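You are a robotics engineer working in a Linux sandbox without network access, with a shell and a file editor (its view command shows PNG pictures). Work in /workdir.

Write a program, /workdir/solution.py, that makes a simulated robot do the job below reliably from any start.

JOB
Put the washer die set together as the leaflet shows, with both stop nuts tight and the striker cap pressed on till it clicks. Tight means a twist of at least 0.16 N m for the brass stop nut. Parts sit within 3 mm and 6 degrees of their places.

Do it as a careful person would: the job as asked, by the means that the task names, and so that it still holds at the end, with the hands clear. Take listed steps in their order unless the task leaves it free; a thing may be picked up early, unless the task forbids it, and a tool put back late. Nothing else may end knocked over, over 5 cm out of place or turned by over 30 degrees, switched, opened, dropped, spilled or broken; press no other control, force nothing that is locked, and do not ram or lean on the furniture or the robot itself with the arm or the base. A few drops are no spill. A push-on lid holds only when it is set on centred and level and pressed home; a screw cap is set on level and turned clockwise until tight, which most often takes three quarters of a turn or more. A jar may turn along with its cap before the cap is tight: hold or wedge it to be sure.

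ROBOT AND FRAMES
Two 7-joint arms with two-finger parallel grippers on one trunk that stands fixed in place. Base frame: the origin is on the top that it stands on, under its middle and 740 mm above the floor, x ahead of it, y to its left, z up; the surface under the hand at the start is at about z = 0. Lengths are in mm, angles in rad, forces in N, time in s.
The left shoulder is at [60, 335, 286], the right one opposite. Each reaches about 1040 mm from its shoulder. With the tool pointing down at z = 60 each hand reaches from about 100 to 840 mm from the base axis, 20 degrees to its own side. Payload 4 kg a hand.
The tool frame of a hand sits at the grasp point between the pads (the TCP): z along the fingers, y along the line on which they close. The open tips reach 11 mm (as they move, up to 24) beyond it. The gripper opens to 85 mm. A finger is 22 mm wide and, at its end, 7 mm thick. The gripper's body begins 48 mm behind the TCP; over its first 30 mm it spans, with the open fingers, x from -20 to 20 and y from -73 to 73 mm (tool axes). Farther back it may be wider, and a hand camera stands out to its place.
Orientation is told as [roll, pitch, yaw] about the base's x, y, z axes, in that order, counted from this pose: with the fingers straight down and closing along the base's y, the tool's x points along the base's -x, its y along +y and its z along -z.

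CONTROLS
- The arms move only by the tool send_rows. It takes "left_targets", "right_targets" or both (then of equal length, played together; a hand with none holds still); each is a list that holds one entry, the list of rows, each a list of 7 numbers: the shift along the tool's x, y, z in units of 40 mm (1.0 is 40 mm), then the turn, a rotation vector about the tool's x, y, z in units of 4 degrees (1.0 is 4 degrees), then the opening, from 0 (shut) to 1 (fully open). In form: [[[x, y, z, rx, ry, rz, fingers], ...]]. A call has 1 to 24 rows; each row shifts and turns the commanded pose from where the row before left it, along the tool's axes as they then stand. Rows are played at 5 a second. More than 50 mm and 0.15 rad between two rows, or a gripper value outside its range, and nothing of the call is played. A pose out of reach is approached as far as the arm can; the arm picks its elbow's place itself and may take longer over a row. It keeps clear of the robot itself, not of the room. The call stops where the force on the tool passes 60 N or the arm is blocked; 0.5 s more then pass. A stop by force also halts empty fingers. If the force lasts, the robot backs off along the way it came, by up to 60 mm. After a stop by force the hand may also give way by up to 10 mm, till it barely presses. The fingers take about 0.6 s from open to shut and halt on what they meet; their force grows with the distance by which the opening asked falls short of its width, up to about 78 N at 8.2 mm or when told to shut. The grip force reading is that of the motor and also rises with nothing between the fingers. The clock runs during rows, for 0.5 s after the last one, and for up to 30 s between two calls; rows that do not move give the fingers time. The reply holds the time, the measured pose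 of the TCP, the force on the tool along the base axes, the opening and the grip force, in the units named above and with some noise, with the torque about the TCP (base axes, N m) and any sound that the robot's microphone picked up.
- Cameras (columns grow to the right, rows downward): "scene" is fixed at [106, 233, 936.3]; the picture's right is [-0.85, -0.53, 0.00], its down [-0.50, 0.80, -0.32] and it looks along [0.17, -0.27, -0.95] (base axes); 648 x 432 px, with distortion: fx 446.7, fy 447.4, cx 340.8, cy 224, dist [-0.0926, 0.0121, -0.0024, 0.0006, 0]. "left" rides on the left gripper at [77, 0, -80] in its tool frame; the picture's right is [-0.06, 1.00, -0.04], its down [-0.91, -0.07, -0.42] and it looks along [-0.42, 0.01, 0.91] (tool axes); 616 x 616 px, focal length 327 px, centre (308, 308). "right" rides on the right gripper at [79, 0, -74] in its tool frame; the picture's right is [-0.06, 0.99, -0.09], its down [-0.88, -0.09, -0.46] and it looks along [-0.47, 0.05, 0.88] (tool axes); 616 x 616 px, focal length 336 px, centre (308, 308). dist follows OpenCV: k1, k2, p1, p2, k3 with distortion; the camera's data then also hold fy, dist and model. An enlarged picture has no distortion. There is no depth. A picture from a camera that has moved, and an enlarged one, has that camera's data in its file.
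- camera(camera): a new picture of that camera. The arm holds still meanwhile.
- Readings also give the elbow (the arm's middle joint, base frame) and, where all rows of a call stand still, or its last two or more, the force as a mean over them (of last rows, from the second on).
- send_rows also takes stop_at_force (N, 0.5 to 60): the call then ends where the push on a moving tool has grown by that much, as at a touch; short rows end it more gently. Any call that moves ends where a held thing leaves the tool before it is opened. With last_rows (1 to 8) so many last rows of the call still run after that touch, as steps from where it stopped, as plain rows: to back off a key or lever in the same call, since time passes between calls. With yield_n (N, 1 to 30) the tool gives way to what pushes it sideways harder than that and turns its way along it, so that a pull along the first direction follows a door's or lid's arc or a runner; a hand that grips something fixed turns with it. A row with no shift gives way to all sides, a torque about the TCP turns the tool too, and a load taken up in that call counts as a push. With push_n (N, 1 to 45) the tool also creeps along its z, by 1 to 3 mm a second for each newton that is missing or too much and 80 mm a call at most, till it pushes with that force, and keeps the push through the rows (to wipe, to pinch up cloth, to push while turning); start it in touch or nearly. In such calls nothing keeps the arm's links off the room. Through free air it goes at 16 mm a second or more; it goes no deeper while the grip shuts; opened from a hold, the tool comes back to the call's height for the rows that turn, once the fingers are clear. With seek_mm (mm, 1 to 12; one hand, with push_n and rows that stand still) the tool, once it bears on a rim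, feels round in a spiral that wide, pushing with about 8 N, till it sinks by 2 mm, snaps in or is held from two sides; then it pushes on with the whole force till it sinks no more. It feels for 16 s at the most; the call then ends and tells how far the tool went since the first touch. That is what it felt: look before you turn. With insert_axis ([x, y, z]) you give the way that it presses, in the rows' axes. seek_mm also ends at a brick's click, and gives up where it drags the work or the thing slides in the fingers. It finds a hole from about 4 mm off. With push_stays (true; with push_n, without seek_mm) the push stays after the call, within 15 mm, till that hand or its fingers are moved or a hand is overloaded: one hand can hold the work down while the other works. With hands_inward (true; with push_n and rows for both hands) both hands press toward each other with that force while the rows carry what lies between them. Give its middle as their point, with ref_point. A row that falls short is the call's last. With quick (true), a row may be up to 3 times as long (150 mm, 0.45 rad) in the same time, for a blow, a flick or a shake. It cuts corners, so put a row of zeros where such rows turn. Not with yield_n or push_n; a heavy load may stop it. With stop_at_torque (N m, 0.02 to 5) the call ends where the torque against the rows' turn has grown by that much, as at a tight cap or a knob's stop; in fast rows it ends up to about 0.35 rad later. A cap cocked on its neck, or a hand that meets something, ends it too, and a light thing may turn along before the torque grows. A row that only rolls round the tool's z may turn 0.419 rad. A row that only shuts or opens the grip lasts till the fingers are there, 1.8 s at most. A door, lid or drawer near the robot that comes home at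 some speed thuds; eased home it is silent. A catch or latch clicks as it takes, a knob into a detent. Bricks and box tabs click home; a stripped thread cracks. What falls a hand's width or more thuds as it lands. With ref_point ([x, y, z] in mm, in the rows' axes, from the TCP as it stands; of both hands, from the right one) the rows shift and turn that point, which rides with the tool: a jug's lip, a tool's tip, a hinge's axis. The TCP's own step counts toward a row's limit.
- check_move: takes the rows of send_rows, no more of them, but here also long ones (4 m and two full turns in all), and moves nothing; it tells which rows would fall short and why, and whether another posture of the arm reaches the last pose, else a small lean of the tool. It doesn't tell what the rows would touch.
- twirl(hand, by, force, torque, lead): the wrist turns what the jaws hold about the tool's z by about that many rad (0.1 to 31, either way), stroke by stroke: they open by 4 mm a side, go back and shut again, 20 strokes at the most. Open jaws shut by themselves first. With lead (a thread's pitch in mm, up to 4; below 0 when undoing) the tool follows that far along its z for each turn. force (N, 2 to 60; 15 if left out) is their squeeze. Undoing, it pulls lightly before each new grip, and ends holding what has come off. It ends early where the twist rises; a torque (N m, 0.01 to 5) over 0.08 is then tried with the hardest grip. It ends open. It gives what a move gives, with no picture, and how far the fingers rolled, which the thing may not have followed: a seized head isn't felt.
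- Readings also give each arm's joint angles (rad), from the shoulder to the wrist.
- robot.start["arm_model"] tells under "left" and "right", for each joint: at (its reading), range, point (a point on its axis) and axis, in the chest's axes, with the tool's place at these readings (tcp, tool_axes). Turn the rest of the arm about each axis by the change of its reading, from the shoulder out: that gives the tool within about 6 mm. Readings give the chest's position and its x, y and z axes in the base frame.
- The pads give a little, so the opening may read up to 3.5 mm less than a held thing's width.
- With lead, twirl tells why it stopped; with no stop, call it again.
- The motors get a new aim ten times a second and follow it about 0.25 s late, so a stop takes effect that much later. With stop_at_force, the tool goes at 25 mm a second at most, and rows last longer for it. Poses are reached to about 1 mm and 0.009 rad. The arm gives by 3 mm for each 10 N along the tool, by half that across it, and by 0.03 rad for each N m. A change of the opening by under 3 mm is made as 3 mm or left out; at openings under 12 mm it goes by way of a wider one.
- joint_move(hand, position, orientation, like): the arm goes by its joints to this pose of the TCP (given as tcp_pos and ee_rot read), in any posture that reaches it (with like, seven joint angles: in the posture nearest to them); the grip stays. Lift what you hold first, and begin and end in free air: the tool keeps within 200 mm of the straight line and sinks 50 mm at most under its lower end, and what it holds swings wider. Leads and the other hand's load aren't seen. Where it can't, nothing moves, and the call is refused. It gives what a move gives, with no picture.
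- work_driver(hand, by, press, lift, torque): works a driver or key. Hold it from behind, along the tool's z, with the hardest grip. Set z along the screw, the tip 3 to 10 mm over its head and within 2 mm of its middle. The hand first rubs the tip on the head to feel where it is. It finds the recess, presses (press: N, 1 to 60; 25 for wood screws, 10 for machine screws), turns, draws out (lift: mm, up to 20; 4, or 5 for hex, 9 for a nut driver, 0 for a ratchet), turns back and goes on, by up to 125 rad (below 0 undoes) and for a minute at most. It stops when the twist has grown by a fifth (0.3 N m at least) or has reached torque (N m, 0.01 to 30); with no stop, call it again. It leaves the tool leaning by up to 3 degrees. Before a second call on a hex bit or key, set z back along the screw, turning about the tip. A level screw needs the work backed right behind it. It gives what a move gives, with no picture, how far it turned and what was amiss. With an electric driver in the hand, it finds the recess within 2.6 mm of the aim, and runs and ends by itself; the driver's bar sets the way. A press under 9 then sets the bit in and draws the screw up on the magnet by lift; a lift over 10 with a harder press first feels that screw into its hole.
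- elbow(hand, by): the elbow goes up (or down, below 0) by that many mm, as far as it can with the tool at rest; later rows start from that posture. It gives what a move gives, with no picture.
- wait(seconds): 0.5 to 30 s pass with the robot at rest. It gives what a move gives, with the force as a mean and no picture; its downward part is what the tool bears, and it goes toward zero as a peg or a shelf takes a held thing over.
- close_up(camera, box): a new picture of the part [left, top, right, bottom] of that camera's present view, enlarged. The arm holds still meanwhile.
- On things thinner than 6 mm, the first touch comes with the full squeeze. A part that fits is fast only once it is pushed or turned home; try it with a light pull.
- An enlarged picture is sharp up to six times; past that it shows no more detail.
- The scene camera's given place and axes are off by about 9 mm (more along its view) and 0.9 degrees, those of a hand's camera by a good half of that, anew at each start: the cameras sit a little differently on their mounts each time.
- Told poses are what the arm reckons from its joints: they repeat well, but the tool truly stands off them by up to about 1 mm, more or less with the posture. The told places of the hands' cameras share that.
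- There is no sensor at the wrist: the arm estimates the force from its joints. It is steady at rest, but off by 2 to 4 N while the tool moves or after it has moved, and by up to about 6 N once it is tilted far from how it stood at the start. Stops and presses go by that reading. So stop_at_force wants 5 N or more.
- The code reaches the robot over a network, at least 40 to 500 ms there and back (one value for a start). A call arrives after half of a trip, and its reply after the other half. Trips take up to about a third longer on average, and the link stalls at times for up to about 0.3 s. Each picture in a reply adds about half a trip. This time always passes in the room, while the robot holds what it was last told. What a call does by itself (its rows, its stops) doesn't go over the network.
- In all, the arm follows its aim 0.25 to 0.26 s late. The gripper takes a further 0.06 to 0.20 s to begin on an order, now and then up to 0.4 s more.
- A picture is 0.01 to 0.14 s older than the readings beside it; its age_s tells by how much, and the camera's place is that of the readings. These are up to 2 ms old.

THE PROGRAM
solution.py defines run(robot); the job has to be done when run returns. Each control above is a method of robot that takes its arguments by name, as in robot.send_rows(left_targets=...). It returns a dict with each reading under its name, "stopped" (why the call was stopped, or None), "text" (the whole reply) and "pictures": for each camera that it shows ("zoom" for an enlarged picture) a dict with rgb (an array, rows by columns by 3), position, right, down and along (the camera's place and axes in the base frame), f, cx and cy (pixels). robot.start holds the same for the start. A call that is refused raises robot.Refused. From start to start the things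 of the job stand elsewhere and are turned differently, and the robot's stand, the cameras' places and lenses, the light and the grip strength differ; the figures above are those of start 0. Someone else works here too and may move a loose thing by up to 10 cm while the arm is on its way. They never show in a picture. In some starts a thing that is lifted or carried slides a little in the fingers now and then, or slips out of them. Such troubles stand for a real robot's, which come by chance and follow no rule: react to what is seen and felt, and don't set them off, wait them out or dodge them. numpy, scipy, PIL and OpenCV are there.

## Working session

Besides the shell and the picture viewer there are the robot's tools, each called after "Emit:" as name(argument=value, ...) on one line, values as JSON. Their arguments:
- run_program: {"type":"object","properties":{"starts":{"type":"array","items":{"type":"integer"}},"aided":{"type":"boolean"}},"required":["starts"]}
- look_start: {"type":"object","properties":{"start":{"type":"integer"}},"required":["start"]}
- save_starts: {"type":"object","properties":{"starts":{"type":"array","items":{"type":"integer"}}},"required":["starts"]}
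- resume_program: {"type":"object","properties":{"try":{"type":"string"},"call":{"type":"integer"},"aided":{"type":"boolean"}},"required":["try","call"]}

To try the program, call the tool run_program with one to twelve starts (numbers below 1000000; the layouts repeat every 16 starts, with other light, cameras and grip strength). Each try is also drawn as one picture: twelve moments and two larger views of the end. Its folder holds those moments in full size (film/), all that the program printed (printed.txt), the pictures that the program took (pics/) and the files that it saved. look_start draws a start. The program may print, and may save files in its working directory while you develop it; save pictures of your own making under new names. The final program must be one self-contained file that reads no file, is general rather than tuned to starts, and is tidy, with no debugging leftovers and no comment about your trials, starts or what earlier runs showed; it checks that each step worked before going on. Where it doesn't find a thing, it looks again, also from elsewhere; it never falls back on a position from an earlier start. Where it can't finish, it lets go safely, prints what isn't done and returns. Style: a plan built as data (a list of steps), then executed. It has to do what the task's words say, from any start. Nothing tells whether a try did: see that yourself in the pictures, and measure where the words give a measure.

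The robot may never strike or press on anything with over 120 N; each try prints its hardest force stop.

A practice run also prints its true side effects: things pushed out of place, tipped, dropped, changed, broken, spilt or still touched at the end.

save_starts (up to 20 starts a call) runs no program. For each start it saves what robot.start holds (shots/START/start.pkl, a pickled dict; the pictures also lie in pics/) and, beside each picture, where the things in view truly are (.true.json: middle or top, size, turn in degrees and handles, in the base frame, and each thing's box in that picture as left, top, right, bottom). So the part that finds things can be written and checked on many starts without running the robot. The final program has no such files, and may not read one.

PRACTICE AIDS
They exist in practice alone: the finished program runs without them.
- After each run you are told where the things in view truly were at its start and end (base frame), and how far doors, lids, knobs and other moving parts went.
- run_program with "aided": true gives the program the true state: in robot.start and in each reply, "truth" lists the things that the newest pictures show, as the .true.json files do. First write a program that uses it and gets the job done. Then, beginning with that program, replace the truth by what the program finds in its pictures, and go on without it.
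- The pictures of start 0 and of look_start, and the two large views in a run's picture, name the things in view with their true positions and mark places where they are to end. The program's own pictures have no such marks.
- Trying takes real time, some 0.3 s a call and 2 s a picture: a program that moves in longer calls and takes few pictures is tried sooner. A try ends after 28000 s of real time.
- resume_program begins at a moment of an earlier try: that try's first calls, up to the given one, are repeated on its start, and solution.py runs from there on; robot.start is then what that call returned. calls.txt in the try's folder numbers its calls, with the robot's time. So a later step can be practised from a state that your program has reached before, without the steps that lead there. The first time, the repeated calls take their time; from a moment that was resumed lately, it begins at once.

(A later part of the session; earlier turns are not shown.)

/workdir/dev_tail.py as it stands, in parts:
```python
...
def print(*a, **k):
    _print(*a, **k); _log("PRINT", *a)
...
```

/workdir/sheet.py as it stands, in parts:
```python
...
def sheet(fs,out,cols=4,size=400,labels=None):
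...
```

Emit:
run_program(starts=[200,201,202,203,204,205,206,207,208,209], aided=false)

```text
start 200: the program ran to its end; ended at 1003 s after 354 calls; force stops 0; side effects: none; picture: runs/032_start200/film.png
truly, at the start (base frame, mm): die shoe middle [425.0, 13.0, 63.0], turned 98.0 degrees; die ring middle [445.0, 151.0, 16.0], turned -47.0 degrees; yellow stripper bridge middle [368.0, 249.0, 17.0], turned 46.0 degrees; blue die spring middle [363.0, -143.0, 35.0], turned 47.0 degrees; blue die spring middle [234.0, 207.0, 35.0], turned -81.0 degrees; punch plate middle [249.0, 63.0, 13.0], turned 95.0 degrees; blanking punch middle [459.0, 238.0, 41.0], turned 5.0 degrees; red striker cap middle [426.0, -189.0, 16.0], turned 19.0 degrees; brass stop nut middle [417.0, -240.0, 14.0], turned -164.0 degrees; brass stop nut middle [271.0, -201.0, 14.0], turned -117.0 degrees; washer die set leaflet middle [607.0, 9.0, 125.0], turned -93.0 degrees; washer die set kit board middle [354.0, 23.0, 11.0], turned -90.0 degrees
truly, at the end (base frame, mm): die shoe middle [425.0, 13.0, 63.0], turned 98.0 degrees; die ring middle [425.0, 13.0, 30.0], turned 97.0 degrees; yellow stripper bridge middle [425.0, 13.0, 41.0], turned -82.0 degrees; blue die spring middle [416.0, 72.0, 59.0], turned -141.0 degrees; blue die spring middle [434.0, -47.0, 59.0], turned -12.0 degrees; punch plate middle [425.0, 13.0, 97.0], turned 98.0 degrees; red striker cap middle [424.0, 13.0, 124.0], turned 56.0 degrees; brass stop nut middle [433.0, -47.0, 114.0], turned 14.0 degrees; brass stop nut middle [416.0, 72.0, 114.0], turned 176.0 degrees; washer die set leaflet middle [607.0, 9.0, 125.0], turned -93.0 degrees; washer die set kit board middle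 [354.0, 23.0, 11.0], turned -90.0 degrees
The die set is together.

start 201: the program ran to its end; ended at 1073 s after 368 calls; force stops 0; side effects: none; picture: runs/032_start201/film.png
truly, at the start (base frame, mm): die shoe middle [364.0, -33.0, 60.0], turned -73.0 degrees; die ring middle [387.0, 151.0, 13.0], turned 56.0 degrees; yellow stripper bridge middle [312.0, 154.0, 14.0], turned 173.0 degrees; blue die spring middle [312.0, 296.0, 5.0], turned -14.0 degrees; blue die spring middle [419.0, -240.0, 32.0], turned 148.0 degrees; punch plate middle [212.0, -49.0, 10.0], turned -100.0 degrees; blanking punch middle [281.0, 95.0, 38.0], turned 39.0 degrees; red striker cap middle [334.0, -159.0, 13.0], turned -31.0 degrees; brass stop nut middle [206.0, -162.0, 11.0], turned -175.0 degrees; brass stop nut middle [219.0, -276.0, 11.0], turned -29.0 degrees; washer die set leaflet middle [573.0, -21.0, 123.0], turned -92.0 degrees; washer die set kit board middle [324.0, -22.0, 8.0], turned -91.0 degrees
truly, at the end (base frame, mm): die shoe middle [364.0, -33.0, 60.0], turned -73.0 degrees; die ring middle [364.0, -33.0, 27.0], turned -5.0 degrees; yellow stripper bridge middle [364.0, -33.0, 38.0], turned 107.0 degrees; blue die spring middle [381.0, -90.0, 56.0], turned -161.0 degrees; blue die spring middle [346.0, 25.0, 56.0], turned -102.0 degrees; punch plate middle [364.0, -32.0, 94.0], turned -73.0 degrees; blanking punch middle [364.0, -32.0, 82.0], turned -74.0 degrees; red striker cap middle [364.0, -32.0, 121.0], turned -119.0 degrees; brass stop nut middle [346.0, 25.0, 112.0], turned 116.0 degrees; brass stop nut middle [381.0, -90.0, 112.0], turned -48.0 degrees; washer die set leaflet middle [573.0, -21.0, 123.0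], turned -92.0 degrees; washer die set kit board middle [324.0, -21.0, 8.0], turned -91.0 degrees
The die set is together.

start 202: the program ran to its end; ended at 1099 s after 327 calls; force stops 0; side effects: none; picture: runs/032_start202/film.png
truly, at the start (base frame, mm): die shoe middle [412.0, -9.0, 65.0], turned 86.0 degrees; die ring middle [443.0, 187.0, 18.0], turned -179.0 degrees; yellow stripper bridge middle [297.0, 144.0, 19.0], turned 138.0 degrees; blue die spring middle [310.0, 244.0, 37.0], turned 78.0 degrees; blue die spring middle [283.0, -75.0, 37.0], turned -103.0 degrees; punch plate middle [264.0, 33.0, 15.0], turned -41.0 degrees; blanking punch middle [457.0, -182.0, 43.0], turned 113.0 degrees; red striker cap middle [365.0, -203.0, 18.0], turned 90.0 degrees; brass stop nut middle [319.0, -101.0, 16.0], turned 7.0 degrees; brass stop nut middle [181.0, -228.0, 4.0], turned 110.0 degrees; washer die set leaflet middle [601.0, 5.0, 127.0], turned -88.0 degrees; washer die set kit board middle [336.0, -3.0, 13.0], turned -88.0 degrees
truly, at the end (base frame, mm): die shoe middle [413.0, -9.0, 65.0], turned 86.0 degrees; die ring middle [413.0, -10.0, 32.0], turned -158.0 degrees; yellow stripper bridge middle [413.0, -9.0, 43.0], turned 86.0 degrees; blue die spring middle [408.0, -70.0, 61.0], turned 134.0 degrees; blue die spring middle [417.0, 50.0, 61.0], turned 45.0 degrees; punch plate middle [413.0, -10.0, 99.0], turned -94.0 degrees; blanking punch middle [413.0, -9.0, 87.0], turned 17.0 degrees; red striker cap middle [413.0, -9.0, 126.0], turned 170.0 degrees; brass stop nut middle [417.0, 50.0, 116.0], turned 33.0 degrees; brass stop nut middle [409.0, -69.0, 116.0], turned -101.0 degrees; washer die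 set leaflet middle [601.0, 5.0, 127.0], turned -88.0 degrees; washer die set kit board middle [336.0, -3.0, 13.0], turned -88.0 degrees
The die set is together.

start 203: the program ran to its end; ended at 1129 s after 395 calls; force stops 0; side effects: none; picture: runs/032_start203/film.png
truly, at the start (base frame, mm): die shoe middle [393.0, -65.0, 62.0], turned -93.0 degrees; die ring middle [440.0, -265.0, 15.0], turned -61.0 degrees; yellow stripper bridge middle [439.0, 125.0, 16.0], turned -169.0 degrees; blue die spring middle [382.0, 259.0, 6.0], turned -177.0 degrees; blue die spring middle [306.0, 105.0, 34.0], turned -29.0 degrees; punch plate middle [251.0, -68.0, 12.0], turned -131.0 degrees; blanking punch middle [520.0, -145.0, 7.0], turned 89.0 degrees; red striker cap middle [475.0, -39.0, 15.0], turned -99.0 degrees; brass stop nut middle [379.0, -299.0, 13.0], turned 2.0 degrees; brass stop nut middle [189.0, -272.0, 1.0], turned 18.0 degrees; washer die set leaflet middle [657.0, -74.0, 124.0], turned -93.0 degrees; washer die set kit board middle [359.0, -63.0, 10.0], turned -93.0 degrees
truly, at the end (base frame, mm): die shoe middle [393.0, -65.0, 62.0], turned -94.0 degrees; yellow stripper bridge middle [393.0, -65.0, 40.0], turned 86.0 degrees; blue die spring middle [389.0, -125.0, 58.0], turned -50.0 degrees; blue die spring middle [396.0, -5.0, 58.0], turned 71.0 degrees; punch plate middle [393.0, -65.0, 96.0], turned 87.0 degrees; red striker cap middle [393.0, -65.0, 123.0], turned 2.0 degrees; brass stop nut middle [396.0, -5.0, 113.0], turned 156.0 degrees; brass stop nut middle [389.0, -125.0, 113.0], turned -40.0 degrees; washer die set kit board middle [358.0, -63.0, 10.0], turned -93.0 degrees; washer die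 set leaflet middle [657.0, -74.0, 124.0], turned -93.0 degrees
The die set is together.

start 204: the program ran to its end; ended at 1040 s after 368 calls; force stops 0; side effects: none; picture: runs/032_start204/film.png
truly, at the start (base frame, mm): die shoe middle [378.0, 87.0, 67.0], turned -88.0 degrees; die ring middle [350.0, -129.0, 20.0], turned 138.0 degrees; yellow stripper bridge middle [294.0, 282.0, 21.0], turned -71.0 degrees; blue die spring middle [210.0, 227.0, 39.0], turned -162.0 degrees; blue die spring middle [313.0, 343.0, 39.0], turned -135.0 degrees; punch plate middle [239.0, 109.0, 17.0], turned 90.0 degrees; blanking punch middle [363.0, -66.0, 45.0], turned 35.0 degrees; red striker cap middle [429.0, 253.0, 20.0], turned -73.0 degrees; brass stop nut middle [326.0, -168.0, 18.0], turned -135.0 degrees; brass stop nut middle [280.0, -183.0, 18.0], turned 15.0 degrees; washer die set leaflet middle [610.0, 128.0, 130.0], turned -89.0 degrees; washer die set kit board middle [343.0, 86.0, 15.0], turned -88.0 degrees
truly, at the end (base frame, mm): die shoe middle [378.0, 87.0, 67.0], turned -88.0 degrees; die ring middle [378.0, 87.0, 34.0], turned 106.0 degrees; yellow stripper bridge middle [378.0, 87.0, 45.0], turned -88.0 degrees; blue die spring middle [376.0, 147.0, 63.0], turned -145.0 degrees; blue die spring middle [379.0, 26.0, 63.0], turned -129.0 degrees; punch plate middle [378.0, 87.0, 101.0], turned 92.0 degrees; blanking punch middle [378.0, 87.0, 89.0], turned 26.0 degrees; red striker cap middle [378.0, 87.0, 128.0], turned 43.0 degrees; brass stop nut middle [376.0, 147.0, 118.0], turned -71.0 degrees; brass stop nut middle [379.0, 27.0, 118.0], turned -40.0 degrees; washer die set kit board middle [343.0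, 86.0, 15.0], turned -88.0 degrees; washer die set leaflet middle [610.0, 128.0, 130.0], turned -89.0 degrees
set the second stop nut on its stud: the fingers missed the stop nut
The die set is together.

start 205: the program ran to its end; ended at 1130 s after 329 calls; force stops 0; side effects: none; picture: runs/032_start205/film.png
truly, at the start (base frame, mm): die shoe middle [359.0, -19.0, 64.0], turned 84.0 degrees; die ring middle [385.0, 103.0, 17.0], turned -114.0 degrees; yellow stripper bridge middle [276.0, 118.0, 18.0], turned 112.0 degrees; blue die spring middle [167.0, 132.0, 36.0], turned 163.0 degrees; blue die spring middle [102.0, 238.0, 9.0], turned -101.0 degrees; punch plate middle [170.0, -9.0, 14.0], turned -167.0 degrees; blanking punch middle [337.0, -209.0, 42.0], turned 53.0 degrees; red striker cap middle [284.0, -191.0, 17.0], turned 155.0 degrees; brass stop nut middle [177.0, -177.0, 15.0], turned 131.0 degrees; brass stop nut middle [184.0, -285.0, 6.0], turned -74.0 degrees; washer die set leaflet middle [538.0, -23.0, 127.0], turned -93.0 degrees; washer die set kit board middle [274.0, -8.0, 12.0], turned -93.0 degrees
truly, at the end (base frame, mm): die shoe middle [359.0, -19.0, 64.0], turned 84.0 degrees; die ring middle [360.0, -19.0, 31.0], turned -110.0 degrees; yellow stripper bridge middle [360.0, -19.0, 42.0], turned 84.0 degrees; blue die spring middle [365.0, 41.0, 60.0], turned -125.0 degrees; blue die spring middle [353.0, -78.0, 60.0], turned -168.0 degrees; punch plate middle [359.0, -18.0, 98.0], turned -96.0 degrees; blanking punch middle [359.0, -19.0, 86.0], turned -141.0 degrees; red striker cap middle [359.0, -19.0, 125.0], turned 125.0 degrees; brass stop nut middle [366.0, 41.0, 116.0], turned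 -95.0 degrees; brass stop nut middle [353.0, -78.0, 116.0], turned -122.0 degrees; washer die set leaflet middle [538.0, -23.0, 127.0], turned -93.0 degrees; washer die set kit board middle [274.0, -7.0, 12.0], turned -93.0 degrees
The die set is together.

start 206: the program ran to its end; ended at 1091 s after 349 calls; force stops 0; side effects: none; picture: runs/032_start206/film.png
truly, at the start (base frame, mm): die shoe middle [374.0, 13.0, 70.0], turned -112.0 degrees; die ring middle [434.0, -253.0, 23.0], turned 42.0 degrees; yellow stripper bridge middle [420.0, 170.0, 24.0], turned -67.0 degrees; blue die spring middle [297.0, 204.0, 42.0], turned 68.0 degrees; blue die spring middle [209.0, -184.0, 42.0], turned 4.0 degrees; punch plate middle [230.0, -26.0, 20.0], turned 66.0 degrees; blanking punch middle [351.0, -198.0, 48.0], turned -158.0 degrees; red striker cap middle [321.0, 133.0, 23.0], turned -101.0 degrees; brass stop nut middle [298.0, -175.0, 21.0], turned -52.0 degrees; brass stop nut middle [192.0, -297.0, 9.0], turned -80.0 degrees; washer die set leaflet middle [582.0, -24.0, 132.0], turned -86.0 degrees; washer die set kit board middle [327.0, -53.0, 18.0], turned -86.0 degrees
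truly, at the end (base frame, mm): die shoe middle [375.0, 13.0, 70.0], turned -112.0 degrees; yellow stripper bridge middle [375.0, 13.0, 48.0], turned 68.0 degrees; blue die spring middle [397.0, 68.0, 66.0], turned 109.0 degrees; blue die spring middle [352.0, -43.0, 66.0], turned -35.0 degrees; punch plate middle [375.0, 13.0, 104.0], turned 68.0 degrees; blanking punch middle [375.0, 13.0, 92.0], turned -14.0 degrees; red striker cap middle [375.0, 13.0, 131.0], turned 138.0 degrees; brass stop nut middle [397.0, 69.0, 121.0], turned -151.0 degrees; brass stop nut middle [352.0, -43.0, 121.0], turned -122.0 degrees; washer die set leaflet middle [582.0, -24.0, 132.0], turned -86.0 degrees; washer die set kit board middle [327.0, -53.0, 18.0], turned -86.0 degrees
The die set is together.

start 207: the program ran to its end; ended at 996 s after 357 calls; force stops 0; side effects: none; picture: runs/032_start207/film.png
truly, at the start (base frame, mm): die shoe middle [352.0, 154.0, 70.0], turned -77.0 degrees; die ring middle [465.0, 153.0, 23.0], turned 111.0 degrees; yellow stripper bridge middle [366.0, 329.0, 24.0], turned 164.0 degrees; blue die spring middle [280.0, 378.0, 42.0], turned 117.0 degrees; blue die spring middle [369.0, -33.0, 42.0], turned -164.0 degrees; punch plate middle [223.0, 135.0, 20.0], turned 97.0 degrees; blanking punch middle [334.0, 9.0, 48.0], turned 88.0 degrees; red striker cap middle [488.0, 1.0, 23.0], turned 104.0 degrees; brass stop nut middle [456.0, -89.0, 21.0], turned 170.0 degrees; brass stop nut middle [228.0, -137.0, 11.0], turned -19.0 degrees; washer die set kit board middle [342.0, 135.0, 18.0], turned -83.0 degrees; washer die set leaflet middle [605.0, 165.0, 133.0], turned -83.0 degrees
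truly, at the end (base frame, mm): die shoe middle [352.0, 155.0, 70.0], turned -77.0 degrees; die ring middle [353.0, 154.0, 37.0], turned 8.0 degrees; yellow stripper bridge middle [353.0, 155.0, 48.0], turned 103.0 degrees; blue die spring middle [338.0, 213.0, 66.0], turned 103.0 degrees; blue die spring middle [366.0, 96.0, 66.0], turned -90.0 degrees; punch plate middle [353.0, 155.0, 104.0], turned 103.0 degrees; red striker cap middle [352.0, 155.0, 131.0], turned 106.0 degrees; brass stop nut middle [339.0, 213.0, 121.0], turned -29.0 degrees; brass stop nut middle [366.0, 96.0, 121.0], turned -63.0 degrees; washer die set kit board middle [342.0, 135.0, 18.0], turned -83.0 degrees; washer die set leaflet middle [605.0, 165.0, 133.0], turned -83.0 degrees
The die set is together.

start 208: the program ran to its end; ended at 1086 s after 369 calls; force stops 0; side effects: none; picture: runs/032_start208/film.png
truly, at the start (base frame, mm): die shoe middle [355.0, -19.0, 70.0], turned -82.0 degrees; die ring middle [325.0, 127.0, 23.0], turned 66.0 degrees; yellow stripper bridge middle [382.0, 217.0, 24.0], turned -18.0 degrees; blue die spring middle [204.0, 196.0, 42.0], turned 112.0 degrees; blue die spring middle [346.0, -191.0, 42.0], turned 12.0 degrees; punch plate middle [268.0, -12.0, 20.0], turned 99.0 degrees; blanking punch middle [215.0, 122.0, 48.0], turned 8.0 degrees; red striker cap middle [491.0, -77.0, 19.0], turned -90.0 degrees; brass stop nut middle [395.0, -254.0, 21.0], turned 47.0 degrees; brass stop nut middle [211.0, -223.0, 9.0], turned -69.0 degrees; washer die set leaflet middle [609.0, 11.0, 132.0], turned -85.0 degrees; washer die set kit board middle [346.0, -13.0, 18.0], turned -85.0 degrees
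truly, at the end (base frame, mm): die shoe middle [355.0, -19.0, 70.0], turned -82.0 degrees; die ring middle [355.0, -19.0, 37.0], turned 124.0 degrees; yellow stripper bridge middle [355.0, -19.0, 48.0], turned -82.0 degrees; blue die spring middle [347.0, 40.0, 66.0], turned 151.0 degrees; blue die spring middle [363.0, -78.0, 66.0], turned 114.0 degrees; punch plate middle [355.0, -19.0, 104.0], turned 98.0 degrees; blanking punch middle [355.0, -19.0, 92.0], turned -84.0 degrees; red striker cap middle [355.0, -19.0, 131.0], turned 77.0 degrees; brass stop nut middle [346.0, 40.0, 121.0], turned -154.0 degrees; brass stop nut middle [364.0, -79.0, 121.0], turned -88.0 degrees; washer die set kit board middle [346.0, -13.0, 18.0], turned -85.0 degrees; washer die set leaflet middle [609.0, 11.0, 132.0], turned -85.0 degrees
The die set is together.

start 209: the program ran to its end; ended at 1289 s after 383 calls; force stops 0; side effects: none; picture: runs/032_start209/film.png
truly, at the start (base frame, mm): die shoe middle [372.0, 47.0, 67.0], turned -92.0 degrees; die ring middle [421.0, 182.0, 20.0], turned -173.0 degrees; yellow stripper bridge middle [344.0, 262.0, 21.0], turned -2.0 degrees; blue die spring middle [280.0, 132.0, 39.0], turned -107.0 degrees; blue die spring middle [450.0, 4.0, 39.0], turned 86.0 degrees; punch plate middle [230.0, 5.0, 17.0], turned 101.0 degrees; blanking punch middle [265.0, 229.0, 45.0], turned -177.0 degrees; red striker cap middle [452.0, 57.0, 20.0], turned 162.0 degrees; brass stop nut middle [345.0, -205.0, 18.0], turned 149.0 degrees; brass stop nut middle [209.0, -199.0, 8.0], turned 30.0 degrees; washer die set leaflet middle [592.0, 93.0, 129.0], turned -86.0 degrees; washer die set kit board middle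 [329.0, 50.0, 15.0], turned -85.0 degrees
truly, at the end (base frame, mm): die shoe middle [372.0, 46.0, 67.0], turned -92.0 degrees; die ring middle [372.0, 46.0, 34.0], turned -49.0 degrees; yellow stripper bridge middle [372.0, 46.0, 45.0], turned 88.0 degrees; blue die spring middle [374.0, 106.0, 63.0], turned -76.0 degrees; blue die spring middle [370.0, -14.0, 63.0], turned 33.0 degrees; punch plate middle [372.0, 46.0, 101.0], turned 88.0 degrees; blanking punch middle [372.0, 46.0, 89.0], turned -155.0 degrees; red striker cap middle [372.0, 46.0, 128.0], turned -36.0 degrees; brass stop nut middle [374.0, 106.0, 118.0], turned -76.0 degrees; brass stop nut middle [369.0, -14.0, 118.0], turned 33.0 degrees; washer die set kit board middle [329.0, 50.0, 15.0], turned -85.0 degrees; washer die set leaflet middle [592.0, 93.0, 129.0], turned -86.0 degrees
slide the punch plate on the posts: the left hand was stopped: stopped in row 4 (left hand): the held thing left the tool; the commanded pose is now the measured one
slide the punch plate on the posts: the left hand was stopped: stopped in row 6 (left hand): the held thing left the tool; the commanded pose is now the measured one
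The die set is together.
```

```bash
cd /workdir && cmp solution.py tmp/core032.py && echo same; ls runs/032_start203 runs/032_start203/film; ls runs/032_start203/pics | tail -8; cat sheet.py; python3 -c "
from PIL import Image; print(Image.open('runs/032_start203/film.png').size)"
```

```text
same
runs/032_start203:
calls.txt
film
film.png
pics
printed.txt
solution.py

runs/032_start203/film:
00_0s.png
01_30s.png
02_67s.png
03_141s.png
04_198s.png
05_267s.png
06_342s.png
07_431s.png
08_538s.png
09_760s.png
10_944s.png
11_1129s.png
425_zoom.json
425_zoom.png
426_zoom.json
426_zoom.png
432_zoom.json
432_zoom.png
439_zoom.json
439_zoom.png
import cv2,glob,numpy as np,sys
def sheet(fs,out,cols=4,size=400,labels=None):
    ims=[]
    for i,f in enumerate(fs):
        im=cv2.imread(f) if isinstance(f,str) else f
        s=size/max(im.shape[:2]); im=cv2.resize(im,None,fx=s,fy=s,interpolation=cv2.INTER_AREA)
        o=np.zeros((size,size,3),np.uint8); o[:im.shape[0],:im.shape[1]]=im[:size,:size]
        lab=labels[i] if labels else (f.split('/')[-1][:-4] if isinstance(f,str) else str(i))
        cv2.putText(o,lab,(4,16),0,0.5,(0,0,0),3);cv2.putText(o,lab,(4,16),0,0.5,(0,255,255),1); ims.append(o)
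    while len(ims)%cols: ims.append(ims[0]*0)
    cv2.imwrite(out,np.vstack([np.hstack(ims[i:i+cols]) for i in range(0,len(ims),cols)]))
if __name__=='__main__':
    sheet(sys.argv[4:],sys.argv[1],int(sys.argv[2]),int(sys.argv[3]))
(1280, 1000)
```

View /workdir/runs/032_start203/film.png

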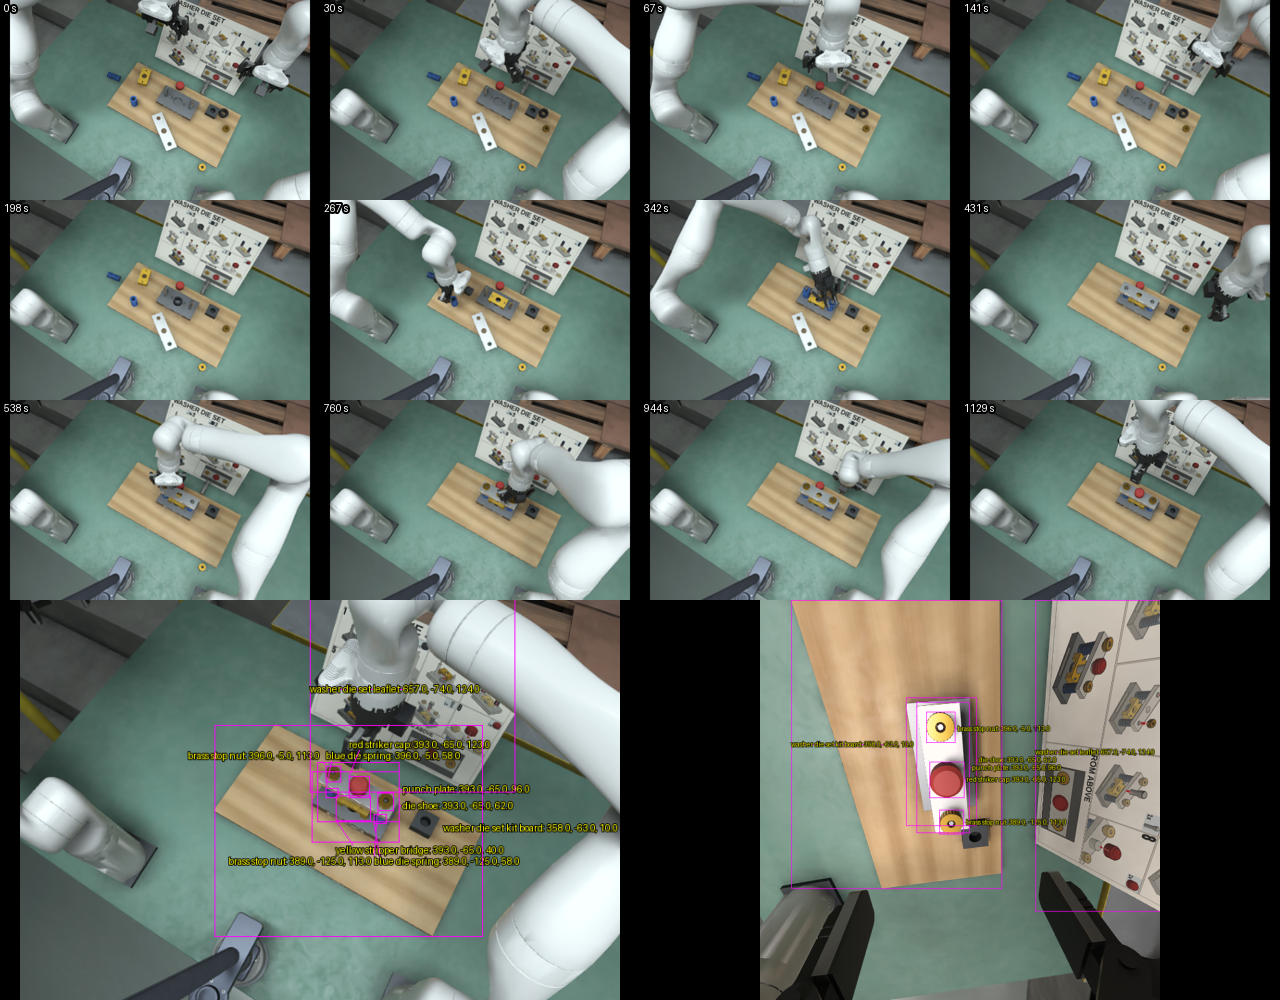

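```bash
cd /workdir && cat > tmp/x.py <<'E'
import glob, cv2
from sheet import sheet
fs, labels = [], []
for s in (200,201,202,204,205,206,207,208,209):
    f = sorted(glob.glob(f'runs/032_start{s}/film/*.png'))
    fs.append(cv2.imread(f[-1])[:, 110:540]); labels.append(f'{s} end')
for s,i in (206,4),(209,7),(204,9):
    f = sorted(glob.glob(f'runs/032_start{s}/film/*.png'))
    fs.append(cv2.imread(f[i])[:, 110:540]); labels.append(f'{s} '+f[i].split('_')[-1][:-4])
sheet(fs,'tmp/ends032.png',4,380,labels)
print(cv2.imread(f[0]).shape)
E
python3 - < tmp/x.py; cmp solution.py runs/032_start209/solution.py && echo "solution.py is the one that ran"
```

```text
(400, 640, 3)
solution.py is the one that ran
```

View /workdir/tmp/ends032.png

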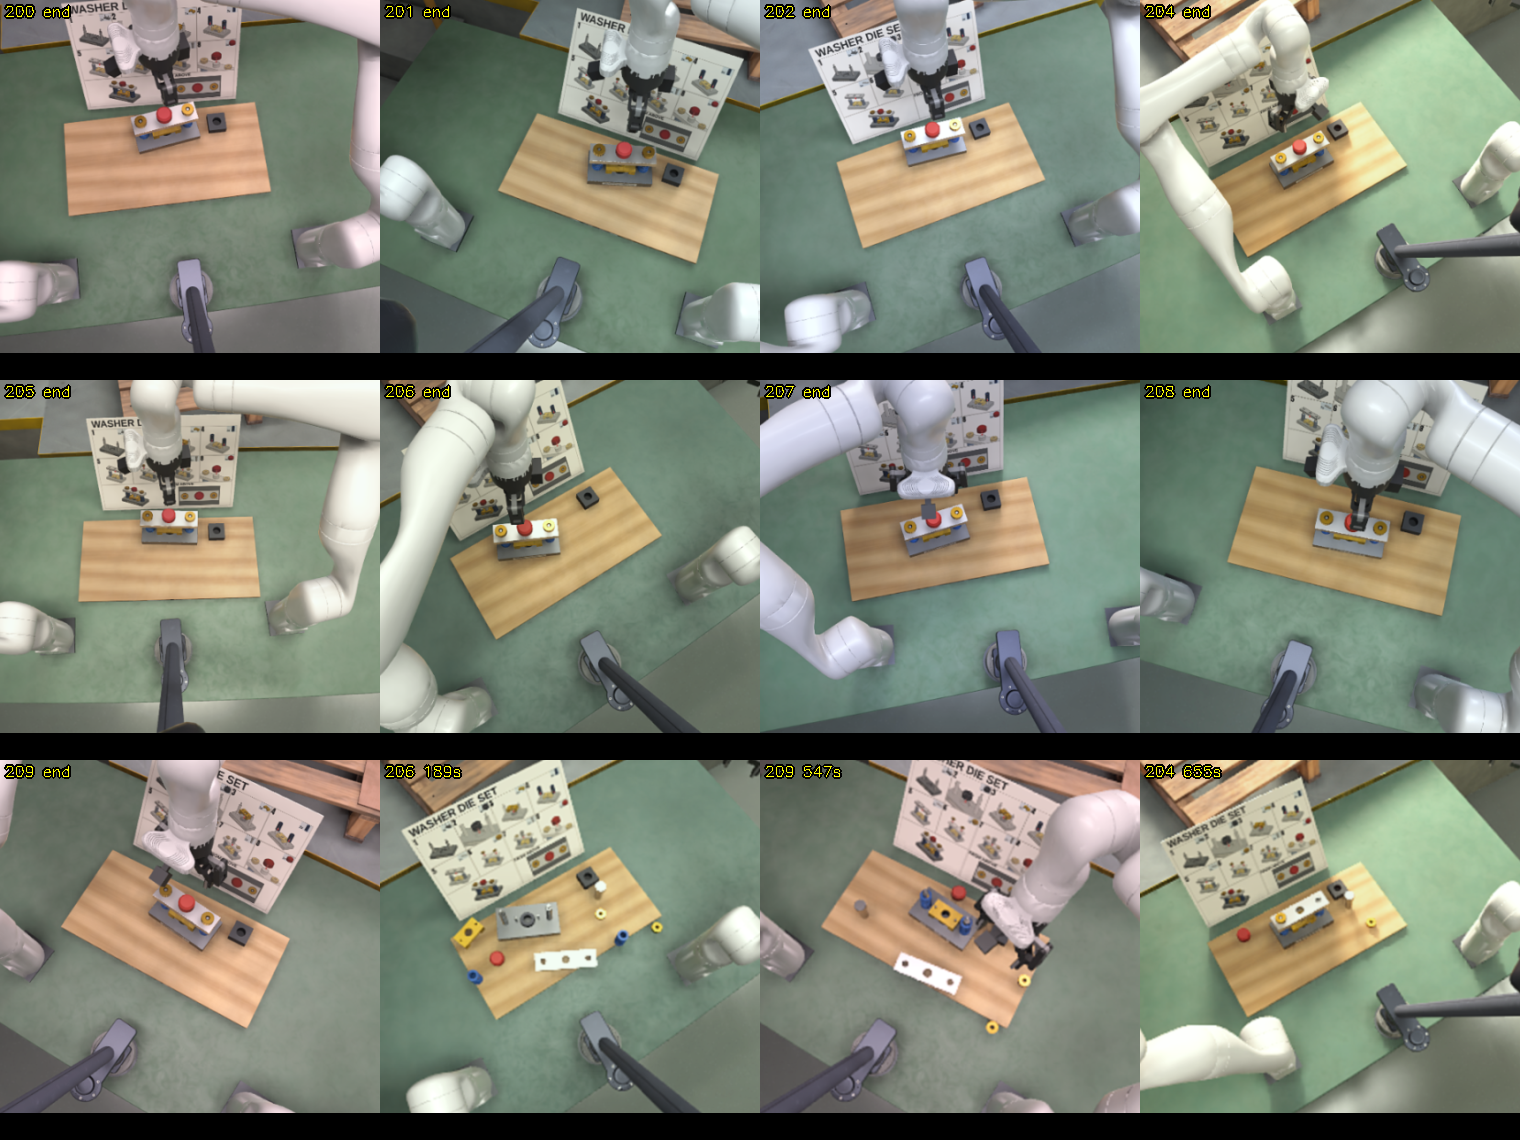

